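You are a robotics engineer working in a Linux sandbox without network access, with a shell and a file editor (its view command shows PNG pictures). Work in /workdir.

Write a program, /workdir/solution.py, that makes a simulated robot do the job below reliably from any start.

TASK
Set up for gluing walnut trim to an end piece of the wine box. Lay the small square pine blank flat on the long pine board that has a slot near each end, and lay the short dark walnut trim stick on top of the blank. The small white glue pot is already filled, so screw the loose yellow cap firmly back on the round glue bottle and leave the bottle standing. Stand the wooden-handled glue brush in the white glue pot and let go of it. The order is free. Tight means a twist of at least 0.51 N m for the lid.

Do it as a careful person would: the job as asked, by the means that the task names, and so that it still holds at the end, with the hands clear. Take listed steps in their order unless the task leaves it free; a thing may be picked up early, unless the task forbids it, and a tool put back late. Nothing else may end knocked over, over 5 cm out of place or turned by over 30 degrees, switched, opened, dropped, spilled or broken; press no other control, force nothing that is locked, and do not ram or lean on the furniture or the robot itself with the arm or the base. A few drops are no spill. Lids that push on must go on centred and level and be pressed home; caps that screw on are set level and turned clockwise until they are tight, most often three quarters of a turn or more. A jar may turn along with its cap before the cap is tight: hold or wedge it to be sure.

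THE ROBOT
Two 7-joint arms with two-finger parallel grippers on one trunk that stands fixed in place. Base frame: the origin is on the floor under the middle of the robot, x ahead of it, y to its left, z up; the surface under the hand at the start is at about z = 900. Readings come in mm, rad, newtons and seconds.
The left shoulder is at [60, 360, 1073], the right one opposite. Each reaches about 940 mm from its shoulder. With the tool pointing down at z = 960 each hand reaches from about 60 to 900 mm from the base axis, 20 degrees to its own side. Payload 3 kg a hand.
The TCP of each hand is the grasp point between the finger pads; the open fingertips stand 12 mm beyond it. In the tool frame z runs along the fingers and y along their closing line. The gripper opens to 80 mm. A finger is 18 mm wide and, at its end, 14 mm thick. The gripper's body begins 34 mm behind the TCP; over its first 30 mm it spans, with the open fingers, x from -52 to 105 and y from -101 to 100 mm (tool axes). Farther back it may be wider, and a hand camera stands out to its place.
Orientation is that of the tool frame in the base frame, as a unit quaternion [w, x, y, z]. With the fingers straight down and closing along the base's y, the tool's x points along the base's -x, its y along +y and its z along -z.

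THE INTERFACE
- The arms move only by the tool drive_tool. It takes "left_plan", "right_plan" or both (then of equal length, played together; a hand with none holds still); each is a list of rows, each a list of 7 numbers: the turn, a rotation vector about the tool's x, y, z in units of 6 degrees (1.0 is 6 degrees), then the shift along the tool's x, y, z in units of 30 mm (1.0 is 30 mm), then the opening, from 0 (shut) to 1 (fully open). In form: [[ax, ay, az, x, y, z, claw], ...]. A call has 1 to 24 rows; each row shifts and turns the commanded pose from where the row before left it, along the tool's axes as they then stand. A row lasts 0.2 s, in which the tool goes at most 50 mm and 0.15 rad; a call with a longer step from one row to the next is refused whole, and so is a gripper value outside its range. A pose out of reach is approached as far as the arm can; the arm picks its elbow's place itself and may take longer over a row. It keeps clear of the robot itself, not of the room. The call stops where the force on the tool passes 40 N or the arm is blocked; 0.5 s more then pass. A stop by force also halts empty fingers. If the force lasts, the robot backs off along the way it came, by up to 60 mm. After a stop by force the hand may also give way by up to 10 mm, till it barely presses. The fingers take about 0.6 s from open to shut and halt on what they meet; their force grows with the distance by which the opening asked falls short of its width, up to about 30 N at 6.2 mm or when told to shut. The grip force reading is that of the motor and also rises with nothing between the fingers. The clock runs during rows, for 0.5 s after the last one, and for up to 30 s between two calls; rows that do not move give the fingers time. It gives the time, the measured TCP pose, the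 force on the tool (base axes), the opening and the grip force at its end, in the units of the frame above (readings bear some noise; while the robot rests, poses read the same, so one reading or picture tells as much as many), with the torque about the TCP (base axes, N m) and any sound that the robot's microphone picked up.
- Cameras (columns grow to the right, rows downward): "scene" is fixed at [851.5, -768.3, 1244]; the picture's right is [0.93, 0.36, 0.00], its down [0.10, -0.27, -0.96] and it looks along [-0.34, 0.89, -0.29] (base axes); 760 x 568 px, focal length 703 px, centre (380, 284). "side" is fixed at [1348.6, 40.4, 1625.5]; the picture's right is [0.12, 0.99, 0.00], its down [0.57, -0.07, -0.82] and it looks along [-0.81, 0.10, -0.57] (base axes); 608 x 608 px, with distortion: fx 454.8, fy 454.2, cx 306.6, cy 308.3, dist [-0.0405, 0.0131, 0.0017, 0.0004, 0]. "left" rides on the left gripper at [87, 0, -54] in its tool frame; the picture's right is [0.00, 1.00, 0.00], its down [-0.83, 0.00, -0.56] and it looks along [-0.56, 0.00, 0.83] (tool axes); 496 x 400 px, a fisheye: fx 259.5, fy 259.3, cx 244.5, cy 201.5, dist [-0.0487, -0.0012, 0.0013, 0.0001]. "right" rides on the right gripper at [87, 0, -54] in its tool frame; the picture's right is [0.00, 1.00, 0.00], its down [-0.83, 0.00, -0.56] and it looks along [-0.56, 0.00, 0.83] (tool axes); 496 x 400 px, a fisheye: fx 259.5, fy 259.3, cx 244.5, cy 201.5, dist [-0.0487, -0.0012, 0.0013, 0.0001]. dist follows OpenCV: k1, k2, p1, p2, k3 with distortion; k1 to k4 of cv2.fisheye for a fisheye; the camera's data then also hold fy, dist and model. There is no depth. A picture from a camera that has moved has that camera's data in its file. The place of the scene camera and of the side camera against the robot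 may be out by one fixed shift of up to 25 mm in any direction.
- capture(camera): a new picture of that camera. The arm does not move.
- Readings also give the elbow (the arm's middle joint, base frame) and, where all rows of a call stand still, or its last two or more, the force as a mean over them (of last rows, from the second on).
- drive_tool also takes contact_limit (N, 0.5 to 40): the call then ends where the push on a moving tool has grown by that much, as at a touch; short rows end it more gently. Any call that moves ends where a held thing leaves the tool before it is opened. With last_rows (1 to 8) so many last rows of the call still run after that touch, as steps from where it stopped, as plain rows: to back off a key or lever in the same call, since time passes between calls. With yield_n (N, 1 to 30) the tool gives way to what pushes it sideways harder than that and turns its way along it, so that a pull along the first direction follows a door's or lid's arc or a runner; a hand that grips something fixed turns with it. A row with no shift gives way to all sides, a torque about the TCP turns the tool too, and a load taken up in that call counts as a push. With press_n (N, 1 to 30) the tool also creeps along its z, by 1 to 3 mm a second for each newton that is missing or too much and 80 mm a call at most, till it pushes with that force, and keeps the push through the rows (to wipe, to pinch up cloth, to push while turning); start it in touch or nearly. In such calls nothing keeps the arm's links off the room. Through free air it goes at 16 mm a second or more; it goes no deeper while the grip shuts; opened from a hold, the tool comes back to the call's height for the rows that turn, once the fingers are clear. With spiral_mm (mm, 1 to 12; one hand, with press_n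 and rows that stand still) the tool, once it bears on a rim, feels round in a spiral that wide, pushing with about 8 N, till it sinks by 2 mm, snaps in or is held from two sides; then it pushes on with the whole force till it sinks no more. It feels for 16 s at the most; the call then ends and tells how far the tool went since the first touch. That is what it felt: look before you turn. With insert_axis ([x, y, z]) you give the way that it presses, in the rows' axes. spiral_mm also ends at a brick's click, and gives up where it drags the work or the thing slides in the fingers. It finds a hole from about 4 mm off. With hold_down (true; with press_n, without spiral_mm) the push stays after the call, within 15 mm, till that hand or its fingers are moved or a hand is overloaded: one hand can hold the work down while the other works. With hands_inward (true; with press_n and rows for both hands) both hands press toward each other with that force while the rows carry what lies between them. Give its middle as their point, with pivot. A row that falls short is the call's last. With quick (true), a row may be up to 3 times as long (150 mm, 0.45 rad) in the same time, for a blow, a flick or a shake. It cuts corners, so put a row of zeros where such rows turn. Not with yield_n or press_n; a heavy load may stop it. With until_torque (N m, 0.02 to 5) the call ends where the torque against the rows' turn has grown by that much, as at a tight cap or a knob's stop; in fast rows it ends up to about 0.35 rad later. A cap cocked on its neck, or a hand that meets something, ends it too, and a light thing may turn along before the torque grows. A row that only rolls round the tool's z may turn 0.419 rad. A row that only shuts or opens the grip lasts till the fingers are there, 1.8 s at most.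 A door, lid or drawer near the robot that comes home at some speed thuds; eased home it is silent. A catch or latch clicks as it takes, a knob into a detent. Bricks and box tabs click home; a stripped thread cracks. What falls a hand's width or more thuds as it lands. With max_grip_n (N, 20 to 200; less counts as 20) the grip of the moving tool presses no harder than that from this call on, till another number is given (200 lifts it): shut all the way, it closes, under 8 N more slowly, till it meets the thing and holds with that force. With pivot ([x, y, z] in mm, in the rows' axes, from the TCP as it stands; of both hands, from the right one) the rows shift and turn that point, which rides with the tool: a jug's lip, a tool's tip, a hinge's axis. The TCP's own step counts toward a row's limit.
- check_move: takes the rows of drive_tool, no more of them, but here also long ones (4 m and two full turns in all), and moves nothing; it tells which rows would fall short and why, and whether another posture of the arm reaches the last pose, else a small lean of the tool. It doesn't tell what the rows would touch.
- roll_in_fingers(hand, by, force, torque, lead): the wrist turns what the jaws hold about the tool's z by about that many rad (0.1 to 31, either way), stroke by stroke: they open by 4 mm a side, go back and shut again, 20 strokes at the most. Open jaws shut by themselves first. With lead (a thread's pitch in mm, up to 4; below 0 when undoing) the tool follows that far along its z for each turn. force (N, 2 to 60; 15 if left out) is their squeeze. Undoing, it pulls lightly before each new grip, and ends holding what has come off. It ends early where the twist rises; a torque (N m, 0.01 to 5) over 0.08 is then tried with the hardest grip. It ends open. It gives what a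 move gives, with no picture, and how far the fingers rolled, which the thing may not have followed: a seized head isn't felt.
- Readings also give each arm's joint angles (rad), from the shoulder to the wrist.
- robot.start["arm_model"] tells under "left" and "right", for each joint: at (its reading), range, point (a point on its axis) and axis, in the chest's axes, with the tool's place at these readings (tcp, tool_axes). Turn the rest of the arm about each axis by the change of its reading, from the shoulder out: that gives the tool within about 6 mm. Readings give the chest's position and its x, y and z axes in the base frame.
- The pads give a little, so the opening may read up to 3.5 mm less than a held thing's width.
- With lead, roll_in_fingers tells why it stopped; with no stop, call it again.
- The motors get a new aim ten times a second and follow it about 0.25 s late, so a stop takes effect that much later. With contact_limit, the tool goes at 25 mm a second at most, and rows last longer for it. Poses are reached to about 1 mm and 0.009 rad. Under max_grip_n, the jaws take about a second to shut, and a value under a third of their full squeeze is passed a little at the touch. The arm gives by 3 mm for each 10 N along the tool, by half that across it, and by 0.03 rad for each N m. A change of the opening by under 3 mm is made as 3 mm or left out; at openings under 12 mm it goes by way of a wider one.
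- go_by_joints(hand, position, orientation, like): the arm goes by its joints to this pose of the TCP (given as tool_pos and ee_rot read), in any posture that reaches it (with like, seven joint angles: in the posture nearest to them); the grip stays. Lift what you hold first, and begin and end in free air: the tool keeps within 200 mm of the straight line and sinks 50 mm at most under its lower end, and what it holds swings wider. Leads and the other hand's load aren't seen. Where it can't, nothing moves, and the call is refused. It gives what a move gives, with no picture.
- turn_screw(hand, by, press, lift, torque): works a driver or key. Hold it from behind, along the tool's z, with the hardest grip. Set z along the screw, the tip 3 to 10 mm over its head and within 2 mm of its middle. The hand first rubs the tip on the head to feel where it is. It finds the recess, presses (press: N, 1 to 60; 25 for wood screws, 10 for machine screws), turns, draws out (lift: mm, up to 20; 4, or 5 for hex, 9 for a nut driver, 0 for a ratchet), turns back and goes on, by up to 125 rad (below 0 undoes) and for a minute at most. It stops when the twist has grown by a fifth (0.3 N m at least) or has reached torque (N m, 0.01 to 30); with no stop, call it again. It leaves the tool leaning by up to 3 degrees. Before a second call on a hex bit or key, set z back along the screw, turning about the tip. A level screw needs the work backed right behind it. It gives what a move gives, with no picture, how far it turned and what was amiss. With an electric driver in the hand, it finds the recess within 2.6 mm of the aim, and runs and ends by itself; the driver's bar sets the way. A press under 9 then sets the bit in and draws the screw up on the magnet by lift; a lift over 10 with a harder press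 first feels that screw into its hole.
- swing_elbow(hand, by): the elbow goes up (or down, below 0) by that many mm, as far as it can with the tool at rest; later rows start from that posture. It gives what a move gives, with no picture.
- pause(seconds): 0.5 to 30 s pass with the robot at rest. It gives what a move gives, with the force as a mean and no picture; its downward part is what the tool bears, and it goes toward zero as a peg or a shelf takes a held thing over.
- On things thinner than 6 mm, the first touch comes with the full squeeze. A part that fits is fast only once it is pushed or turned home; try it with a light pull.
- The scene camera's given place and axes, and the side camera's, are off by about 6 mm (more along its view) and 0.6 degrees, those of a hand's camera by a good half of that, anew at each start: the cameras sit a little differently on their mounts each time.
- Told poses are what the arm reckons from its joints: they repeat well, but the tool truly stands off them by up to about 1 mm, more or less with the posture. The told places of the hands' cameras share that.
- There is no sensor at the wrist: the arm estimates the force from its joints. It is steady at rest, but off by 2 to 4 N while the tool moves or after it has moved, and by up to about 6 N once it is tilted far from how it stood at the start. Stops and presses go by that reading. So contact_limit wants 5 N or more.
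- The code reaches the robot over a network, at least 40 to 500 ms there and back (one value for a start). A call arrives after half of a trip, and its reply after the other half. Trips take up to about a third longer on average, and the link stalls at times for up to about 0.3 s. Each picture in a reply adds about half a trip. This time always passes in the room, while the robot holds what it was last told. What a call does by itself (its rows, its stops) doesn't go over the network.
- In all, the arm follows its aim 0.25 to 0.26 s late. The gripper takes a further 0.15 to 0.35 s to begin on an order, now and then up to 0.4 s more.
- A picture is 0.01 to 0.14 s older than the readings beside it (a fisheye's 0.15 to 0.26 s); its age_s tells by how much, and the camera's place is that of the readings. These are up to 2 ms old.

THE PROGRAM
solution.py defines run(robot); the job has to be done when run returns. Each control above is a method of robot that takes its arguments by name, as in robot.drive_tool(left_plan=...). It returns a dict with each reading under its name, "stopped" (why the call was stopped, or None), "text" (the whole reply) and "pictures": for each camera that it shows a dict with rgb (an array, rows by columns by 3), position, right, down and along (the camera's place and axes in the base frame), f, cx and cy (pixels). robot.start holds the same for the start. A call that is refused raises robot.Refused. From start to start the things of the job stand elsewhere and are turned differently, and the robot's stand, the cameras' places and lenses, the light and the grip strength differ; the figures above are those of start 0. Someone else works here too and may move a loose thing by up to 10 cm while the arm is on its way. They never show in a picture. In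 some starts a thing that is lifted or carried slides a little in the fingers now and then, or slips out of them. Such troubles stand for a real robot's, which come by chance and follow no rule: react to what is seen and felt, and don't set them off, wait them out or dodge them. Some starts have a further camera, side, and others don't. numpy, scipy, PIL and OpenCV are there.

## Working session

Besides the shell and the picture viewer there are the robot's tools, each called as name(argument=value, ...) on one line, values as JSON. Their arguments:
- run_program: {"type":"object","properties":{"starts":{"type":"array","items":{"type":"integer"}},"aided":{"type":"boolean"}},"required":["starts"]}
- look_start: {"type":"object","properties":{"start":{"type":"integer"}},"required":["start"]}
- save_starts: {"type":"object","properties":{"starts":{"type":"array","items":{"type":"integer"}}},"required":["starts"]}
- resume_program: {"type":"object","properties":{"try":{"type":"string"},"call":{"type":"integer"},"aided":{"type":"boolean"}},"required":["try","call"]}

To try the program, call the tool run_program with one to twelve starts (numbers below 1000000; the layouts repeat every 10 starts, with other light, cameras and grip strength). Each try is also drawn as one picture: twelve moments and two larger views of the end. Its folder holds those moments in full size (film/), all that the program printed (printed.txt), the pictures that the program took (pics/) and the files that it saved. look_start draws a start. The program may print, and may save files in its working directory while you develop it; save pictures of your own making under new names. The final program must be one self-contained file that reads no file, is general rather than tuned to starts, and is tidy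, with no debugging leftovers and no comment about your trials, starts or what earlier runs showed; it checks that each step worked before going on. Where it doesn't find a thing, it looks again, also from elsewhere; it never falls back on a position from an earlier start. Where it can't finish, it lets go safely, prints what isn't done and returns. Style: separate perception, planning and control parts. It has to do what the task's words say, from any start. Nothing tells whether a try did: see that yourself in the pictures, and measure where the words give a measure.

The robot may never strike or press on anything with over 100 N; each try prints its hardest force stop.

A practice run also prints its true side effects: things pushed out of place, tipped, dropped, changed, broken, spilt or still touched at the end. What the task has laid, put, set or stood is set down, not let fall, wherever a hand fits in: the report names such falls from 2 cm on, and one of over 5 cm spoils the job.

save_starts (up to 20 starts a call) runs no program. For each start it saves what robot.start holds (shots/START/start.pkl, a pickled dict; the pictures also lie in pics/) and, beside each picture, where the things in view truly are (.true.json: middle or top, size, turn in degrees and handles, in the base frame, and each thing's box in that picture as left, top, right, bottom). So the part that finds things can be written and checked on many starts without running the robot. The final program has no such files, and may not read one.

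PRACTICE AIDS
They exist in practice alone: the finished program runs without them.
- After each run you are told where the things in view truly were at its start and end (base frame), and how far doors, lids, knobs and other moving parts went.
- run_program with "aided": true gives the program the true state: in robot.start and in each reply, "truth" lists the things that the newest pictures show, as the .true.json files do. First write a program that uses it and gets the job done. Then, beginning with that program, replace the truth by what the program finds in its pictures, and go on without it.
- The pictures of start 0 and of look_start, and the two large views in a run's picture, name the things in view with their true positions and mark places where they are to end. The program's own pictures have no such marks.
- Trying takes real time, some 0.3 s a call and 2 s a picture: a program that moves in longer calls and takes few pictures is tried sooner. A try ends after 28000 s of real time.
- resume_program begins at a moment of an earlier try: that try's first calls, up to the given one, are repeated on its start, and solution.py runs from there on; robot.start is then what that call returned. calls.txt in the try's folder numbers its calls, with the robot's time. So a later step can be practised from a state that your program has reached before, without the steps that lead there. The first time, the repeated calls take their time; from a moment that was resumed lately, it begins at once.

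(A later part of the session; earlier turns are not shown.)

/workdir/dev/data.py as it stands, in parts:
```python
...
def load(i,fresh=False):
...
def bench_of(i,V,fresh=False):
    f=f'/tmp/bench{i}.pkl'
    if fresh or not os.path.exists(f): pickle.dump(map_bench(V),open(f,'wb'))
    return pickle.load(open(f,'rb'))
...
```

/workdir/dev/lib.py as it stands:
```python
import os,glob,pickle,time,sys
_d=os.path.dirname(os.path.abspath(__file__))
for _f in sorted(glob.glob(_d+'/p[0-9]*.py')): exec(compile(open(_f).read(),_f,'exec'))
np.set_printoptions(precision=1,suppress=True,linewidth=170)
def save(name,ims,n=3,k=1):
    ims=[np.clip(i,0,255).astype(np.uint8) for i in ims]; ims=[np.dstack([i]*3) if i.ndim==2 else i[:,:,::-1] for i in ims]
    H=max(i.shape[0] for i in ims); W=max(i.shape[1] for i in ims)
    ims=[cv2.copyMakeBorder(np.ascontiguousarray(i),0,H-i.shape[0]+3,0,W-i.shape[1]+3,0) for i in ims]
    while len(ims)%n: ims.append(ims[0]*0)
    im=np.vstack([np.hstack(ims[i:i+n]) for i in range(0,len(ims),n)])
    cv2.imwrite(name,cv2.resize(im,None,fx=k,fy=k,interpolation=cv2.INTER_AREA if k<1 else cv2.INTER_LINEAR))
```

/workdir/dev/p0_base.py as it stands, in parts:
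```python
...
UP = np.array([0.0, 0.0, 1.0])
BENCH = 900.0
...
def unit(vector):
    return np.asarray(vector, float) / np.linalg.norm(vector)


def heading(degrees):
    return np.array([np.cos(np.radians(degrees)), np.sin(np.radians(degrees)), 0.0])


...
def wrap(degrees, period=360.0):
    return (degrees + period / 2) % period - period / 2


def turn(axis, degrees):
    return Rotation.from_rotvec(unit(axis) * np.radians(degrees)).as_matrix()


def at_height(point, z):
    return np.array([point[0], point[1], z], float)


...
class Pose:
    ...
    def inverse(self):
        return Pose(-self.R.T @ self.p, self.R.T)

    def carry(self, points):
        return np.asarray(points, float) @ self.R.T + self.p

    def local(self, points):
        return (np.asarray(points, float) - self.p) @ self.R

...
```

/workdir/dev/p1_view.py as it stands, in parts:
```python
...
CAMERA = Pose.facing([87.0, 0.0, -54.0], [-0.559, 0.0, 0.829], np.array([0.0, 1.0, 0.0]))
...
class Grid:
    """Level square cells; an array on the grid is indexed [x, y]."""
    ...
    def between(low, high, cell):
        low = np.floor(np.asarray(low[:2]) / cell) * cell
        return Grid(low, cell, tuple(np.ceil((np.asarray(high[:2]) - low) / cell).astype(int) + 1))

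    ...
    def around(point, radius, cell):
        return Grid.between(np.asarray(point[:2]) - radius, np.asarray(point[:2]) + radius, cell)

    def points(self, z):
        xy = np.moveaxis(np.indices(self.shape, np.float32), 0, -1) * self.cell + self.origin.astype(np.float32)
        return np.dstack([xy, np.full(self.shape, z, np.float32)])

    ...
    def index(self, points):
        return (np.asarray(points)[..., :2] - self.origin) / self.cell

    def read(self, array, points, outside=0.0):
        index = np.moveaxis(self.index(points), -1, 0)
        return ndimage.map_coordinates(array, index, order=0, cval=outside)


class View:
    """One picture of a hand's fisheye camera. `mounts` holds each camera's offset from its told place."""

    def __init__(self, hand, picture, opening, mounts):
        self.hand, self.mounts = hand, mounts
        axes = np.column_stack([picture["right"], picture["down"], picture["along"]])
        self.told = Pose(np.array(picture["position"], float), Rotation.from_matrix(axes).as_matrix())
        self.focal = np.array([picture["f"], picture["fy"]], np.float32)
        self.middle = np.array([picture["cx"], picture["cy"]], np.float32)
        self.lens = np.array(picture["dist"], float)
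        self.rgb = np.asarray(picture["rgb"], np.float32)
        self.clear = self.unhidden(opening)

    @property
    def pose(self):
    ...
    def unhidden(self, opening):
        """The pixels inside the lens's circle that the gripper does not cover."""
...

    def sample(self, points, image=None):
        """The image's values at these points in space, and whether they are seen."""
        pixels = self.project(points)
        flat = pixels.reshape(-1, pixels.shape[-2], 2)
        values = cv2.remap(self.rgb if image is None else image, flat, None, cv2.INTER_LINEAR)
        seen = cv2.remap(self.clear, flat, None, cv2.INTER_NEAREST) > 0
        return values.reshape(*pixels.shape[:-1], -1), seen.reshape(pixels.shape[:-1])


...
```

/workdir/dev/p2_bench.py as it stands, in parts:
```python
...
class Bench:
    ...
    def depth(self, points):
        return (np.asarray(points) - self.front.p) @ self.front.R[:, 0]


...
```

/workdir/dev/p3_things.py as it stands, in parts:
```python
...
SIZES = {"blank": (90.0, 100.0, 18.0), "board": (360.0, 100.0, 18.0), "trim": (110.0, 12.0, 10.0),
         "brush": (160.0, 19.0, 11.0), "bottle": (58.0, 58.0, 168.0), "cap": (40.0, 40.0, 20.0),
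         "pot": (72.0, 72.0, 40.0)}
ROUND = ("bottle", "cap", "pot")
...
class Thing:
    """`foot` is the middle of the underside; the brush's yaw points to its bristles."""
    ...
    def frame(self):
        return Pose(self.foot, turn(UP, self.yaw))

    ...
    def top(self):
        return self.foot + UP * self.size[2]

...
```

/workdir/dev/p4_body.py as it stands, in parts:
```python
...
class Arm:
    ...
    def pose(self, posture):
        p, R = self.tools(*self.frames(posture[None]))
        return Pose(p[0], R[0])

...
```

View /tmp/a.png

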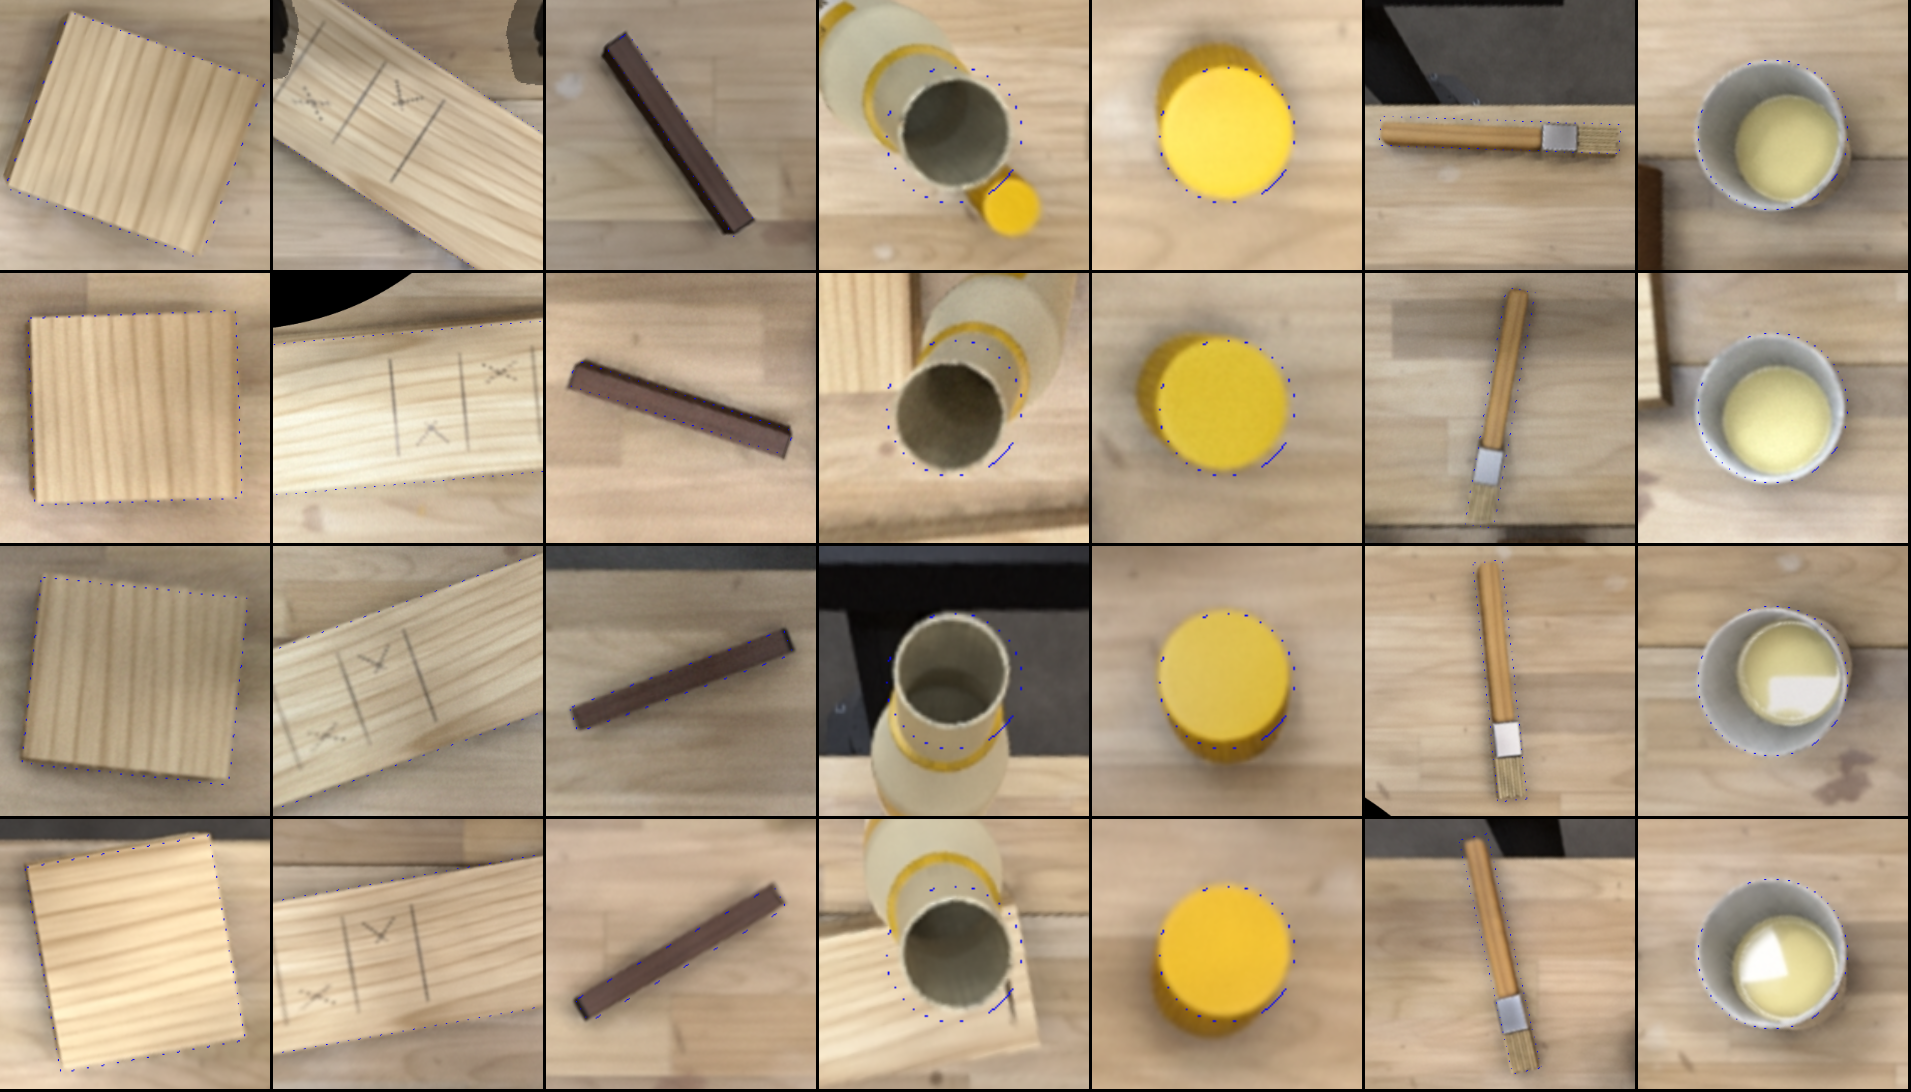

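```bash
cd /workdir/dev; cat > /tmp/t.py <<'E'
import sys; sys.path.insert(0,'/workdir/dev')
from data import *
np.set_printoptions(precision=2)
ring=lambda r,z:[[r*np.cos(a),r*np.sin(a),z] for a in np.linspace(0,6.28,12)]
line=lambda a,b:np.linspace(a,b,8)
R={'blank':('blank',ring(30,18)),'board':('board',ring(30,18)),'trim':('trim',line([-45,0,10],[45,0,10])),'cap':('cap',ring(10,20)),'hole':('bottle',ring(8,168)),'rim':('bottle',ring(16,168)),
'handle':('brush',line([-70,0,10],[20,0,10])),'ferrule':('brush',line([34,0,10],[46,0,10])),'bristle':('brush',line([58,0,10],[74,0,10])),'potrim':('pot',ring(34,40)),'potwall':('pot',ring(30,40)),'glue':('pot',ring(10,14))}
D={k:[] for k in list(R)+['floor','bench','benchspread']}
def cues(rgb):
    l=np.log(rgb+6); return np.stack([l.mean(-1)*0+np.log(rgb[...,:2].mean(-1)+6),l[...,0]-l[...,2],l[...,0]-l[...,1]],-1)
for i in range(10):
    st,V,C,T=load(i); b=bench_of(i,V); top=b.grid.points(900)[b.bare][::7]; refs=[]
    for v in V+C:
        rgb,seen=v.sample(top); seen&=np.linalg.norm((top-v.pose.p)[:,:2],axis=1)<400
        if seen.sum()<50: continue
        c=cues(rgb[seen]); ref=np.median(c,0); D['bench'].append(ref); D['benchspread']+=list((c-ref)[::20]); refs.append(ref)
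        for k,(n,pts) in R.items():
            if np.linalg.norm((T[n].foot-v.pose.p)[:2])>250: continue
            rgb,seen=v.sample(T[n].frame.carry(pts))
            if seen.all(): D[k].append(np.median(cues(rgb),0)-ref)
        if b.depth(v.pose.p)<100:
            rgb,seen=v.sample(b.front.carry([[-40,y,0] for y in np.arange(-100,100,20)+b.front.local(v.pose.p)[1]]))
            if seen.all(): D['floor'].append(np.median(cues(rgb),0)-ref)
    print(i,np.mean(refs,0),np.std(refs,0))
for k,d in D.items(): print(k.ljust(8),len(d),*np.percentile(d,[3,25,50,75,97],axis=0).T)
E
python3 /tmp/t.py
```

```text
0 [5.23 0.24 0.1 ] [0.08 0.02 0.01]
1 [5.12 0.32 0.15] [0.14 0.04 0.02]
2 [5.08 0.33 0.14] [0.07 0.03 0.01]
3 [5.32 0.25 0.1 ] [0.08 0.03 0.01]
4 [5.26 0.3  0.12] [0.06 0.03 0.01]
5 [5.21 0.25 0.1 ] [0.07 0.04 0.02]
6 [5.28 0.32 0.12] [0.07 0.05 0.02]
7 [5.31 0.28 0.1 ] [0.05 0.02 0.01]
8 [5.25 0.28 0.12] [0.06 0.02 0.01]
9 [5.24 0.28 0.11] [0.08 0.05 0.03]
blank    85 [0.   0.1  0.13 0.16 0.22] [-0.03  0.01  0.02  0.05  0.09] [-0.04 -0.02 -0.01  0.    0.02]
board    68 [0.1  0.16 0.19 0.21 0.25] [-0.09 -0.04 -0.02  0.    0.04] [-0.07 -0.04 -0.03 -0.01  0.  ]
trim     84 [-0.8  -0.68 -0.65 -0.6  -0.55] [0.   0.03 0.04 0.06 0.1 ] [0.09 0.1  0.11 0.12 0.13]
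cap      90 [0.05 0.14 0.16 0.19 0.22] [0.37 0.6  0.78 1.01 1.36] [-0.04  0.01  0.04  0.06  0.1 ]
hole     75 [-1.49 -1.14 -0.96 -0.82 -0.7 ] [-0.03  0.05  0.14  0.19  0.36] [-0.06 -0.03 -0.    0.01  0.04]
rim      66 [-0.42 -0.24 -0.15 -0.1   0.03] [-0.09 -0.05 -0.03 -0.01  0.08] [-0.07 -0.05 -0.04 -0.03 -0.01]
handle   84 [-0.15 -0.1  -0.07 -0.04 -0.  ] [0.32 0.34 0.36 0.39 0.43] [0.11 0.11 0.12 0.13 0.14]
ferrule  86 [-0.42 -0.04  0.12  0.23  0.3 ] [-0.4  -0.34 -0.29 -0.26 -0.19] [-0.15 -0.13 -0.11 -0.1  -0.06]
bristle  85 [-0.36 -0.17 -0.13 -0.09 -0.03] [0.06 0.08 0.1  0.12 0.15] [-0.01 -0.    0.01  0.01  0.02]
potrim   60 [-0.04  0.02  0.05  0.1   0.2 ] [-0.28 -0.24 -0.22 -0.2  -0.16] [-0.11 -0.1  -0.09 -0.09 -0.07]
potwall  61 [-0.23 -0.12 -0.06 -0.02  0.1 ] [-0.25 -0.22 -0.2  -0.18 -0.13] [-0.11 -0.1  -0.09 -0.09 -0.08]
glue     66 [0.13 0.19 0.22 0.24 0.36] [-0.28  0.01  0.07  0.1   0.14] [-0.12 -0.09 -0.07 -0.06 -0.04]
floor    98 [-1.57 -1.15 -1.05 -1.   -0.9 ] [-0.25 -0.22 -0.2  -0.17  0.21] [-0.1  -0.08 -0.07 -0.05  0.07]
bench    304 [5.03 5.17 5.26 5.3  5.39] [0.21 0.25 0.28 0.32 0.37] [0.08 0.1  0.12 0.13 0.16]
benchspread 13818 [-0.52 -0.09 -0.    0.06  0.15] [-0.11 -0.03  0.    0.03  0.14] [-0.05 -0.01  0.    0.01  0.05]
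```

```bash
cd /workdir/dev; python3 - <<'E'
s=open('p1_view.py').read()
s=s.replace('''        self.clear = self.unhidden(opening)
''','''        self.clear = self.unhidden(opening)
        self.cues = colour_cues(self.rgb, self.clear > 0)
''')
s=s.replace('''class View:''','''LIGHT, WALNUT, COLOUR, GREY = range(4)
CUES = LIGHT, WALNUT, YELLOW, ORANGE, GREY = range(5)


def ramp(values, start, end):
    return np.clip((values - start) / (end - start), 0, 1)


def colour_cues(rgb, clear):
    """Brightness and the likeness to four colours, all judged against the bench's wood in the same picture."""
    red, green, blue = np.moveaxis(np.log(cv2.GaussianBlur(rgb, None, 0.6) + 6), -1, 0)
    light, warmth, redness = (red + green) / 2, red - blue, red - green
    wood = clear & (warmth > 0.14) & (warmth < 0.5) & (light > 4.8)
    wood = wood if wood.sum() > 500 else clear
    light, warmth, redness = (plane - np.median(plane[wood]) for plane in (light, warmth, redness))
    return np.dstack([light,
                      ramp(-light, 0.15, 0.6) * ramp(redness, -0.01, 0.06),
                      ramp(warmth - 2.5 * redness, 0.1, 0.45),
                      ramp(warmth, 0.08, 0.33) * ramp(redness, 0.02, 0.08) * ramp(light, -0.7, -0.4),
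                      ramp(-warmth, 0.03, 0.2) * ramp(light, -0.7, -0.45)])


class View:'''.replace("LIGHT, WALNUT, COLOUR, GREY = range(4)\nCUES = ",""))
s=s.replace('''    def sample(self, points, image=None):
        """The image's values at these points in space, and whether they are seen."""''','''    def sample(self, points, cue=None):
        """The colours, or one cue, at these points in space, and whether they are seen."""''')
s=s.replace('''        values = cv2.remap(self.rgb if image is None else image, flat, None, cv2.INTER_LINEAR)''','''        values = cv2.remap(self.rgb if cue is None else self.cues[cue], flat, None, cv2.INTER_LINEAR)''')
s=s.replace('''values.reshape(*pixels.shape[:-1], -1), seen''','''values.reshape(pixels.shape[:-1] + values.shape[2:]), seen''')
s=s.replace("np.dstack([light,","np.array([light,").replace("\n                      ramp","\n                     ramp")
open('p1_view.py','w').write(s)
E
cat >> p3_things.py <<'E'


@dataclass(frozen=True)
class Edge:
    """Points along an edge of a thing, in its frame; inside, `cue` is higher than outside by `contrast` at least.

    Where the side under the edge faces the camera and looks alike, the outline lies `drop` lower."""
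    points: np.ndarray
    normals: np.ndarray
    cue: int
    contrast: float
    drop: float = 0.0


def straight(start, end, z, *looks):
    """The inside is on the left, seen from above."""
    start, end = at_height(start, z), at_height(end, z)
    count = int(np.clip(np.linalg.norm(end - start) / 7, 3, 14))
    shares = (np.arange(count)[:, None] + 0.8) / (count + 0.6)
    return Edge(start + shares * (end - start), np.tile(unit(np.cross(end - start, UP)), (count, 1)), *looks)


def rectangle(first, last, width, z, *looks):
    ends = [(first, -width / 2), (last, -width / 2), (last, width / 2), (first, width / 2)]
    return [straight(a, b, z, *looks) for a, b in zip(ends, ends[1:] + ends[:1])]


def circle(radius, z, *looks):
    thirds = np.array([heading(angle) for angle in range(0, 360, 12)]).reshape(3, -1, 3)
    return [Edge(normals * radius + UP * z, normals, *looks) for normals in thirds]


OUTLINES = {
    "board": rectangle(-180, 180, 100, 18, LIGHT, 0.1)
    + [straight((x, -side), (x, side), 18, LIGHT, 0.12) for x, side in ((161, 30), (-161, -30))],
    "blank": rectangle(-45, 45, 100, 18, LIGHT, 0.1),
    "trim": rectangle(-55, 55, 12, 10, WALNUT, 0.5, 10),
    "brush": rectangle(-80, 28, 14, 6, ORANGE, 0.5) + rectangle(28, 52, 19, 9, GREY, 0.5)[1::2],
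    "bottle": circle(15.3, 168, LIGHT, -0.4),
    "cap": circle(19.6, 20, YELLOW, 0.5, 20),
    "pot": circle(35.5, 40, GREY, 0.5)}
HALF_TURN_ALIKE = ("board", "blank", "trim")


def blend(views, points, cue, whole_rows=False):
    """A cue at points in space as the nearer views see it; NaN where none does."""
    total, weights = np.zeros((2, *points.shape[:-1]), np.float32)
    for view in views:
        total, weights = add_sight(total, weights, view, points, cue, whole_rows)
    return np.where(weights > 0, total / np.maximum(weights, 1e-12), np.nan)


def add_sight(total, weights, view, points, cue, whole_rows):
    values, seen = view.sample(points, cue)
    rays = view.pose.p - points
    weight = seen * (rays[..., 2] * 200 / (rays ** 2).sum(-1)) ** 3
    if whole_rows:
        weight = np.broadcast_to(weight.min(1, keepdims=True), weight.shape)
    return total + weight * values, weights + weight


def verdict(edge_scores):
    """One score from those of the edges: the weakest counts as much as all the others."""
    return (np.mean(edge_scores, 0) + np.min(edge_scores, 0)) / 2


def candidates(views, name, grid, base, count):
    """The places on the grid where the thing's outline fits best."""
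    edges = OUTLINES[name]
    planes = {}
    for key in {(edge.cue, edge.points[0, 2]) for edge in edges}:
        plane = blend(views, grid.points(base + key[1]), key[0]).astype(np.float32)
        planes[key] = np.pad(plane, 90, constant_values=np.nan)

    def shifted(plane, point):
        i, j = np.round(point[:2] / grid.cell).astype(int) + 90
        return plane[i:i + grid.shape[0], j:j + grid.shape[1]]

    period = 180 if name in HALF_TURN_ALIKE else 360
    best, yaws = np.full((2, *grid.shape), -1.0)
    for yaw in [0] if name in ROUND else np.arange(0, period, 450 / SIZES[name][0]):
        scores, R = [], turn(UP, yaw)
        for edge in edges:
            plane = planes[edge.cue, edge.points[0, 2]]
            steps = [(shifted(plane, point - 3 * normal) - shifted(plane, point + 3 * normal)) / edge.contrast
                     for point, normal in zip(edge.points @ R.T, edge.normals @ R.T)]
            scores.append(np.nan_to_num(np.clip(steps, -0.5, 1), nan=0.3).mean(0))
        score = verdict(scores)
        yaws[score > best] = yaw
        best = np.maximum(best, score)
    peaks = np.argwhere(best == ndimage.maximum_filter(best, 9))
    peaks = sorted(map(tuple, peaks), key=lambda peak: -best[peak])[:count]
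    return [Thing(name, grid.point(peak, base), yaws[peak], best[peak]) for peak in peaks]


def profiles(views, thing, offsets):
    """For each edge, its cue across each of its points, in units of its contrast; NaN where it is hidden."""
    frame, found = thing.frame, []
    for edge in OUTLINES[thing.name]:
        points, normals = frame.carry(edge.points), edge.normals @ frame.R.T
        total, weights = np.zeros((2, len(points), len(offsets)))
        for view in views:
            facing = ((view.pose.p - points) * normals).sum(1) > 0
            lines = (points - UP * edge.drop * facing[:, None])[:, None] + offsets[:, None] * normals[:, None]
            total, weights = add_sight(total, weights, view, lines, edge.cue, True)
        found.append(np.where(weights > 0, total / np.maximum(weights, 1e-12), np.nan) / edge.contrast)
    return found


def fit(views, thing, reach=5.0):
    """Moves a thing by up to `reach` until its outline lies on the pictures' edges, and scores the match."""
    edges = OUTLINES[thing.name]
    points, normals = (np.vstack(part) for part in zip(*((edge.points, edge.normals) for edge in edges)))
    arm = np.linalg.norm(points[:, :2], axis=1).max()
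    levers = np.column_stack([normals[:, :2], np.cross(points, normals)[:, 2] / arm])
    for span in (reach, reach / 3, 0.6):
        offsets = np.arange(-2 * span - 3, 2 * span + 3.01, 0.25)
        slope = -ndimage.gaussian_filter1d(np.vstack(profiles(views, thing, offsets)), 4, axis=1, order=1) * 16
        merit = np.nan_to_num(slope / (1 + np.abs(slope)))
        steps = np.linspace(-span, span, 13)
        moves = np.array(list(itertools.product(steps, steps, [0] if thing.name in ROUND else steps)))
        across = (moves @ levers.T - offsets[0]) / 0.25
        rows = np.broadcast_to(np.arange(len(points)), across.shape)
        x, y, spin = moves[ndimage.map_coordinates(merit, [rows, across], order=1).sum(1).argmax()]
        thing = replace(thing, foot=thing.frame.carry([x, y, 0]), yaw=thing.yaw + np.degrees(spin / arm))
    steps = [np.clip(profile[:, 0] - profile[:, 1], -0.5, 1) for profile in profiles(views, thing, np.array([-2.2, 2.2]))]
    seen = [step[np.isfinite(step)] for step in steps]
    scores = [step.mean() for step in seen if len(step) > 1]
    return replace(thing, score=float(verdict(scores)) if len(scores) >= 0.65 * len(edges) else 0.0)
E
cat > /tmp/t.py <<'E'
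import sys; sys.path.insert(0,'/workdir/dev')
from data import *
def err(f,t):
    return f"{np.linalg.norm((f.foot-t.foot)[:2]):.1f}/{0 if t.name in ROUND else wrap(f.yaw-t.yaw,360 if t.name=='brush' else 180):.0f}"
t0=time.time()
for i in range(10):
    st,V,C,T=load(i); E=np.array([v.pose.p for v in V]); g=Grid.between(E.min(0)-[120,200,0],E.max(0)+250,2.5); out=[]
    for k,t in T.items():
        c=candidates(V,k,g,BENCH,6); f=sorted([fit(V,x) for x in c],key=lambda x:-x.score)
        tr=[x for x in f if np.linalg.norm(x.foot-t.foot)<8]; fa=[x for x in f if np.linalg.norm(x.foot-t.foot)>=8]
        out.append(f"{k} {err(tr[0],t)+' %.2f'%tr[0].score if tr else 'MISS'}|{fa[0].score if fa else 0:.2f}")
    print(i,' '.join(out),round(time.time()-t0),flush=True)
E
python3 /tmp/t.py
```

```text
0 blank 0.7/0 1.00|0.78 board 0.4/-0 1.00|0.31 trim 0.2/0 1.00|0.51 bottle 0.9/0 1.00|0.45 cap 0.7/0 1.00|0.15 brush 0.5/-0 1.00|0.30 pot 0.9/0 0.75|0.20 20
1 blank 1.1/-0 1.00|0.80 board 0.9/0 1.00|0.32 trim 0.4/0 1.00|0.28 bottle 0.7/0 1.00|0.60 cap 1.0/0 1.00|0.15 brush 1.7/-0 1.00|0.33 pot 2.0/0 0.62|0.22 36
2 blank 1.5/0 0.95|0.79 board 1.1/0 1.00|0.19 trim 1.2/-1 1.00|0.55 bottle 2.3/0 0.84|0.50 cap 1.4/0 1.00|0.20 brush 6.4/-6 0.47|0.14 pot 1.9/0 0.70|0.20 49
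3 blank 1.1/-0 1.00|0.60 board 1.0/0 0.99|0.34 trim 1.1/0 1.00|0.60 bottle 0.9/0 1.00|0.58 cap 1.1/0 1.00|0.08 brush 1.7/0 0.95|0.07 pot 2.3/0 0.48|0.30 61
4 blank 0.7/-0 1.00|0.68 board 1.0/-0 1.00|0.21 trim 0.7/0 1.00|0.42 bottle 0.9/0 1.00|0.46 cap 1.3/0 1.00|0.18 brush 0.8/0 0.93|0.33 pot 0.4/0 0.62|0.20 74
5 blank 1.3/-0 1.00|0.66 board 1.8/-1 1.00|0.27 trim 1.6/1 1.00|0.40 bottle 0.8/0 1.00|0.52 cap 1.3/0 1.00|0.16 brush 0.7/0 0.97|0.33 pot 2.1/0 0.72|0.25 90
6 blank 1.1/0 1.00|0.77 board 1.0/0 1.00|0.32 trim 0.1/-0 1.00|0.28 bottle 0.9/0 1.00|0.47 cap 1.2/0 1.00|0.21 brush 1.8/0 1.00|0.33 pot 0.7/0 0.83|0.20 102
7 blank 0.7/0 1.00|0.69 board 0.5/-0 1.00|0.32 trim 0.1/0 1.00|0.35 bottle 1.2/0 1.00|0.50 cap 0.9/0 1.00|0.14 brush 0.3/0 0.98|0.32 pot 0.9/0 0.84|0.26 116
8 blank 0.7/0 1.00|0.70 board 0.8/-0 1.00|0.33 trim 0.6/0 1.00|0.35 bottle 0.9/0 1.00|0.41 cap 0.7/0 1.00|0.11 brush 0.2/-0 0.89|0.33 pot 0.6/0 0.81|0.26 127
9 blank 0.8/0 1.00|0.71 board 1.1/-0 1.00|0.12 trim 0.3/0 1.00|0.54 bottle 1.5/0 1.00|0.41 cap 1.8/0 1.00|0.07 brush 1.1/-0 0.89|0.33 pot 1.7/0 0.61|0.21 143
```

```bash
cd /workdir/dev; cat > /tmp/t2.py <<'E'
import sys; sys.path.insert(0,'/workdir/dev')
from data import *
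def err(f,t):
    return f"{np.linalg.norm((f.foot-t.foot)[:2]):.1f}"
ims=[]
for i in range(10):
    st,V,C,T=load(i)
    for lvl in (0,1):
      out=[]
      for k,t in T.items():
        vs=[v for v in C[lvl::2] if np.linalg.norm(((v.told@CAMERA.inverse()).p-t.foot)[:2])<12]
        if not vs: continue
        v=vs[:1]; g=Grid.around(t.foot,130,2.5)
        c=candidates(v,k,g,BENCH,5); f=sorted([fit(v,x) for x in c],key=lambda x:-x.score)
        tr=[x for x in f if np.linalg.norm(x.foot-t.foot)<8]; fa=[x for x in f if np.linalg.norm(x.foot-t.foot)>=8]
        out.append(f"{k} {err(tr[0],t)+' %.2f'%tr[0].score if tr else 'MISS'}|{fa[0].score if fa else 0:.2f}")
        if fa and fa[0].score>0.62 or not tr or tr[0].score<0.7:
            g=Grid.around(t.foot,200,1.5); im=v[0].sample(g.points(t.top[2]))[0]
            for x,c in ((fa[:1],(255,0,0)),(tr[:1],(0,0,255))):
                for x in x:
                    for e in OUTLINES[k]:
                        for p in g.index(x.frame.carry(e.points)): cv2.circle(im,(int(p[1]),int(p[0])),1,c,-1)
            cv2.putText(im,f'{i} '+out[-1],(2,14),0,0.5,(0,255,0)); ims.append(im)
      print(i,' '.join(out),flush=True)
save('/tmp/a.png',ims[:28],7)
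E
python3 /tmp/t2.py
```

```text
0 blank 0.6 0.65|0.38 board 0.6 1.00|0.22 trim 0.3 1.00|0.22 bottle 0.8 1.00|0.27 cap 0.4 1.00|0.00 brush 0.3 1.00|0.25 pot 1.3 0.89|0.01
0 blank 1.2 0.26|0.51 board 0.8 0.95|0.35 trim 0.9 1.00|0.36 bottle 0.8 0.93|0.37 cap 0.3 1.00|0.00 brush 1.5 1.00|0.04 pot 1.5 0.96|0.00
1 blank 0.2 0.98|0.21 board MISS|0.29 trim 0.9 1.00|0.21 bottle 0.7 1.00|0.33 cap 0.5 1.00|0.23 brush 1.3 1.00|0.33 pot 1.2 0.86|0.45
1 blank 0.8 0.75|0.29 board 0.6 1.00|0.32 trim 0.5 1.00|0.36 bottle 1.3 1.00|0.51 cap 1.0 1.00|0.00 brush 1.6 1.00|0.33 pot 1.2 0.73|0.37
2 blank 0.8 0.83|0.48 board 1.1 1.00|0.00 trim 1.1 1.00|0.25 brush 0.9 1.00|0.33 pot 1.7 0.95|0.17
2 blank 0.5 0.56|0.61 board 1.2 0.98|0.29 trim 1.1 1.00|0.22 brush 1.1 0.93|0.33 pot 1.3 0.78|0.00
3 blank 1.0 0.78|0.52 board 1.5 1.00|0.32 trim 1.8 1.00|0.25 bottle 2.5 1.00|0.39 cap 1.2 1.00|0.12 brush 1.6 1.00|0.33 pot 1.4 0.87|0.21
3 blank 1.0 0.46|0.47 board 1.9 0.98|0.29 trim 2.1 1.00|0.31 bottle 2.9 1.00|0.49 cap 1.3 1.00|0.00 brush 1.4 1.00|0.09 pot 1.7 0.80|0.00
4 blank 1.2 0.66|0.43 board 0.2 0.98|0.33 trim 1.5 1.00|0.24 bottle 1.2 1.00|0.41 cap 1.0 1.00|0.00 brush 0.6 1.00|0.34 pot 0.8 0.86|0.49
4 blank 1.4 0.75|0.54 board MISS|0.37 trim 2.5 1.00|0.45 bottle 1.3 1.00|0.67 cap 0.7 1.00|0.13 brush 1.4 1.00|0.33 pot 0.9 0.79|0.41
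5 blank 2.4 1.00|0.50 board 1.1 0.98|0.35 trim 0.8 1.00|0.04 bottle 1.9 0.89|0.43 cap 2.3 1.00|0.11 brush 1.2 1.00|0.33 pot 0.3 0.95|0.00
5 blank 2.3 0.98|0.52 board MISS|0.74 trim 0.4 0.94|0.10 bottle 2.5 0.75|0.43 cap 2.3 1.00|0.16 brush 2.1 1.00|0.33 pot 0.7 0.99|0.00
6 blank 1.8 0.99|0.39 board 2.3 1.00|0.26 trim 0.5 1.00|0.27 bottle 0.5 0.88|0.45 cap 1.9 1.00|0.29 brush 0.6 1.00|0.20 pot 1.4 0.94|0.00
6 blank 2.8 1.00|0.42 board 3.3 1.00|0.34 trim 1.3 1.00|0.28 bottle 0.7 0.69|0.48 cap 2.9 1.00|0.22 brush 1.1 1.00|0.17 pot 1.5 0.89|0.00
7 blank 1.5 0.95|0.57 board 1.5 1.00|0.07 trim 1.2 0.75|0.18 bottle 1.9 1.00|0.45 cap 1.6 1.00|0.00 brush 0.6 1.00|0.30 pot 2.1 1.00|0.15
7 blank 1.8 0.72|0.52 board 1.6 0.98|0.27 trim 1.0 1.00|0.14 bottle 2.0 0.83|0.45 cap 1.9 1.00|0.22 brush 1.1 0.99|0.28 pot 1.9 1.00|0.14
8 blank 1.0 1.00|0.47 board 0.7 1.00|0.33 trim 1.3 1.00|0.28 bottle 0.7 0.99|0.25 cap 1.5 1.00|0.13 brush 0.9 1.00|0.33 pot 0.6 1.00|0.01
8 blank 1.5 0.93|0.57 board MISS|0.38 trim 1.8 1.00|0.28 bottle 0.9 0.97|0.40 cap 1.6 1.00|0.00 brush 1.6 0.99|0.00 pot 0.9 0.99|0.01
9 blank 0.6 0.49|0.40 board MISS|0.30 trim 0.8 1.00|0.31 bottle 1.3 1.00|0.41 cap 2.9 1.00|0.00 brush 1.9 1.00|0.33
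9 blank 2.1 0.68|0.44 board 0.6 0.95|0.26 trim 1.2 1.00|0.30 bottle 0.8 1.00|0.68 cap 2.9 1.00|0.00 brush 3.4 0.92|0.33
```

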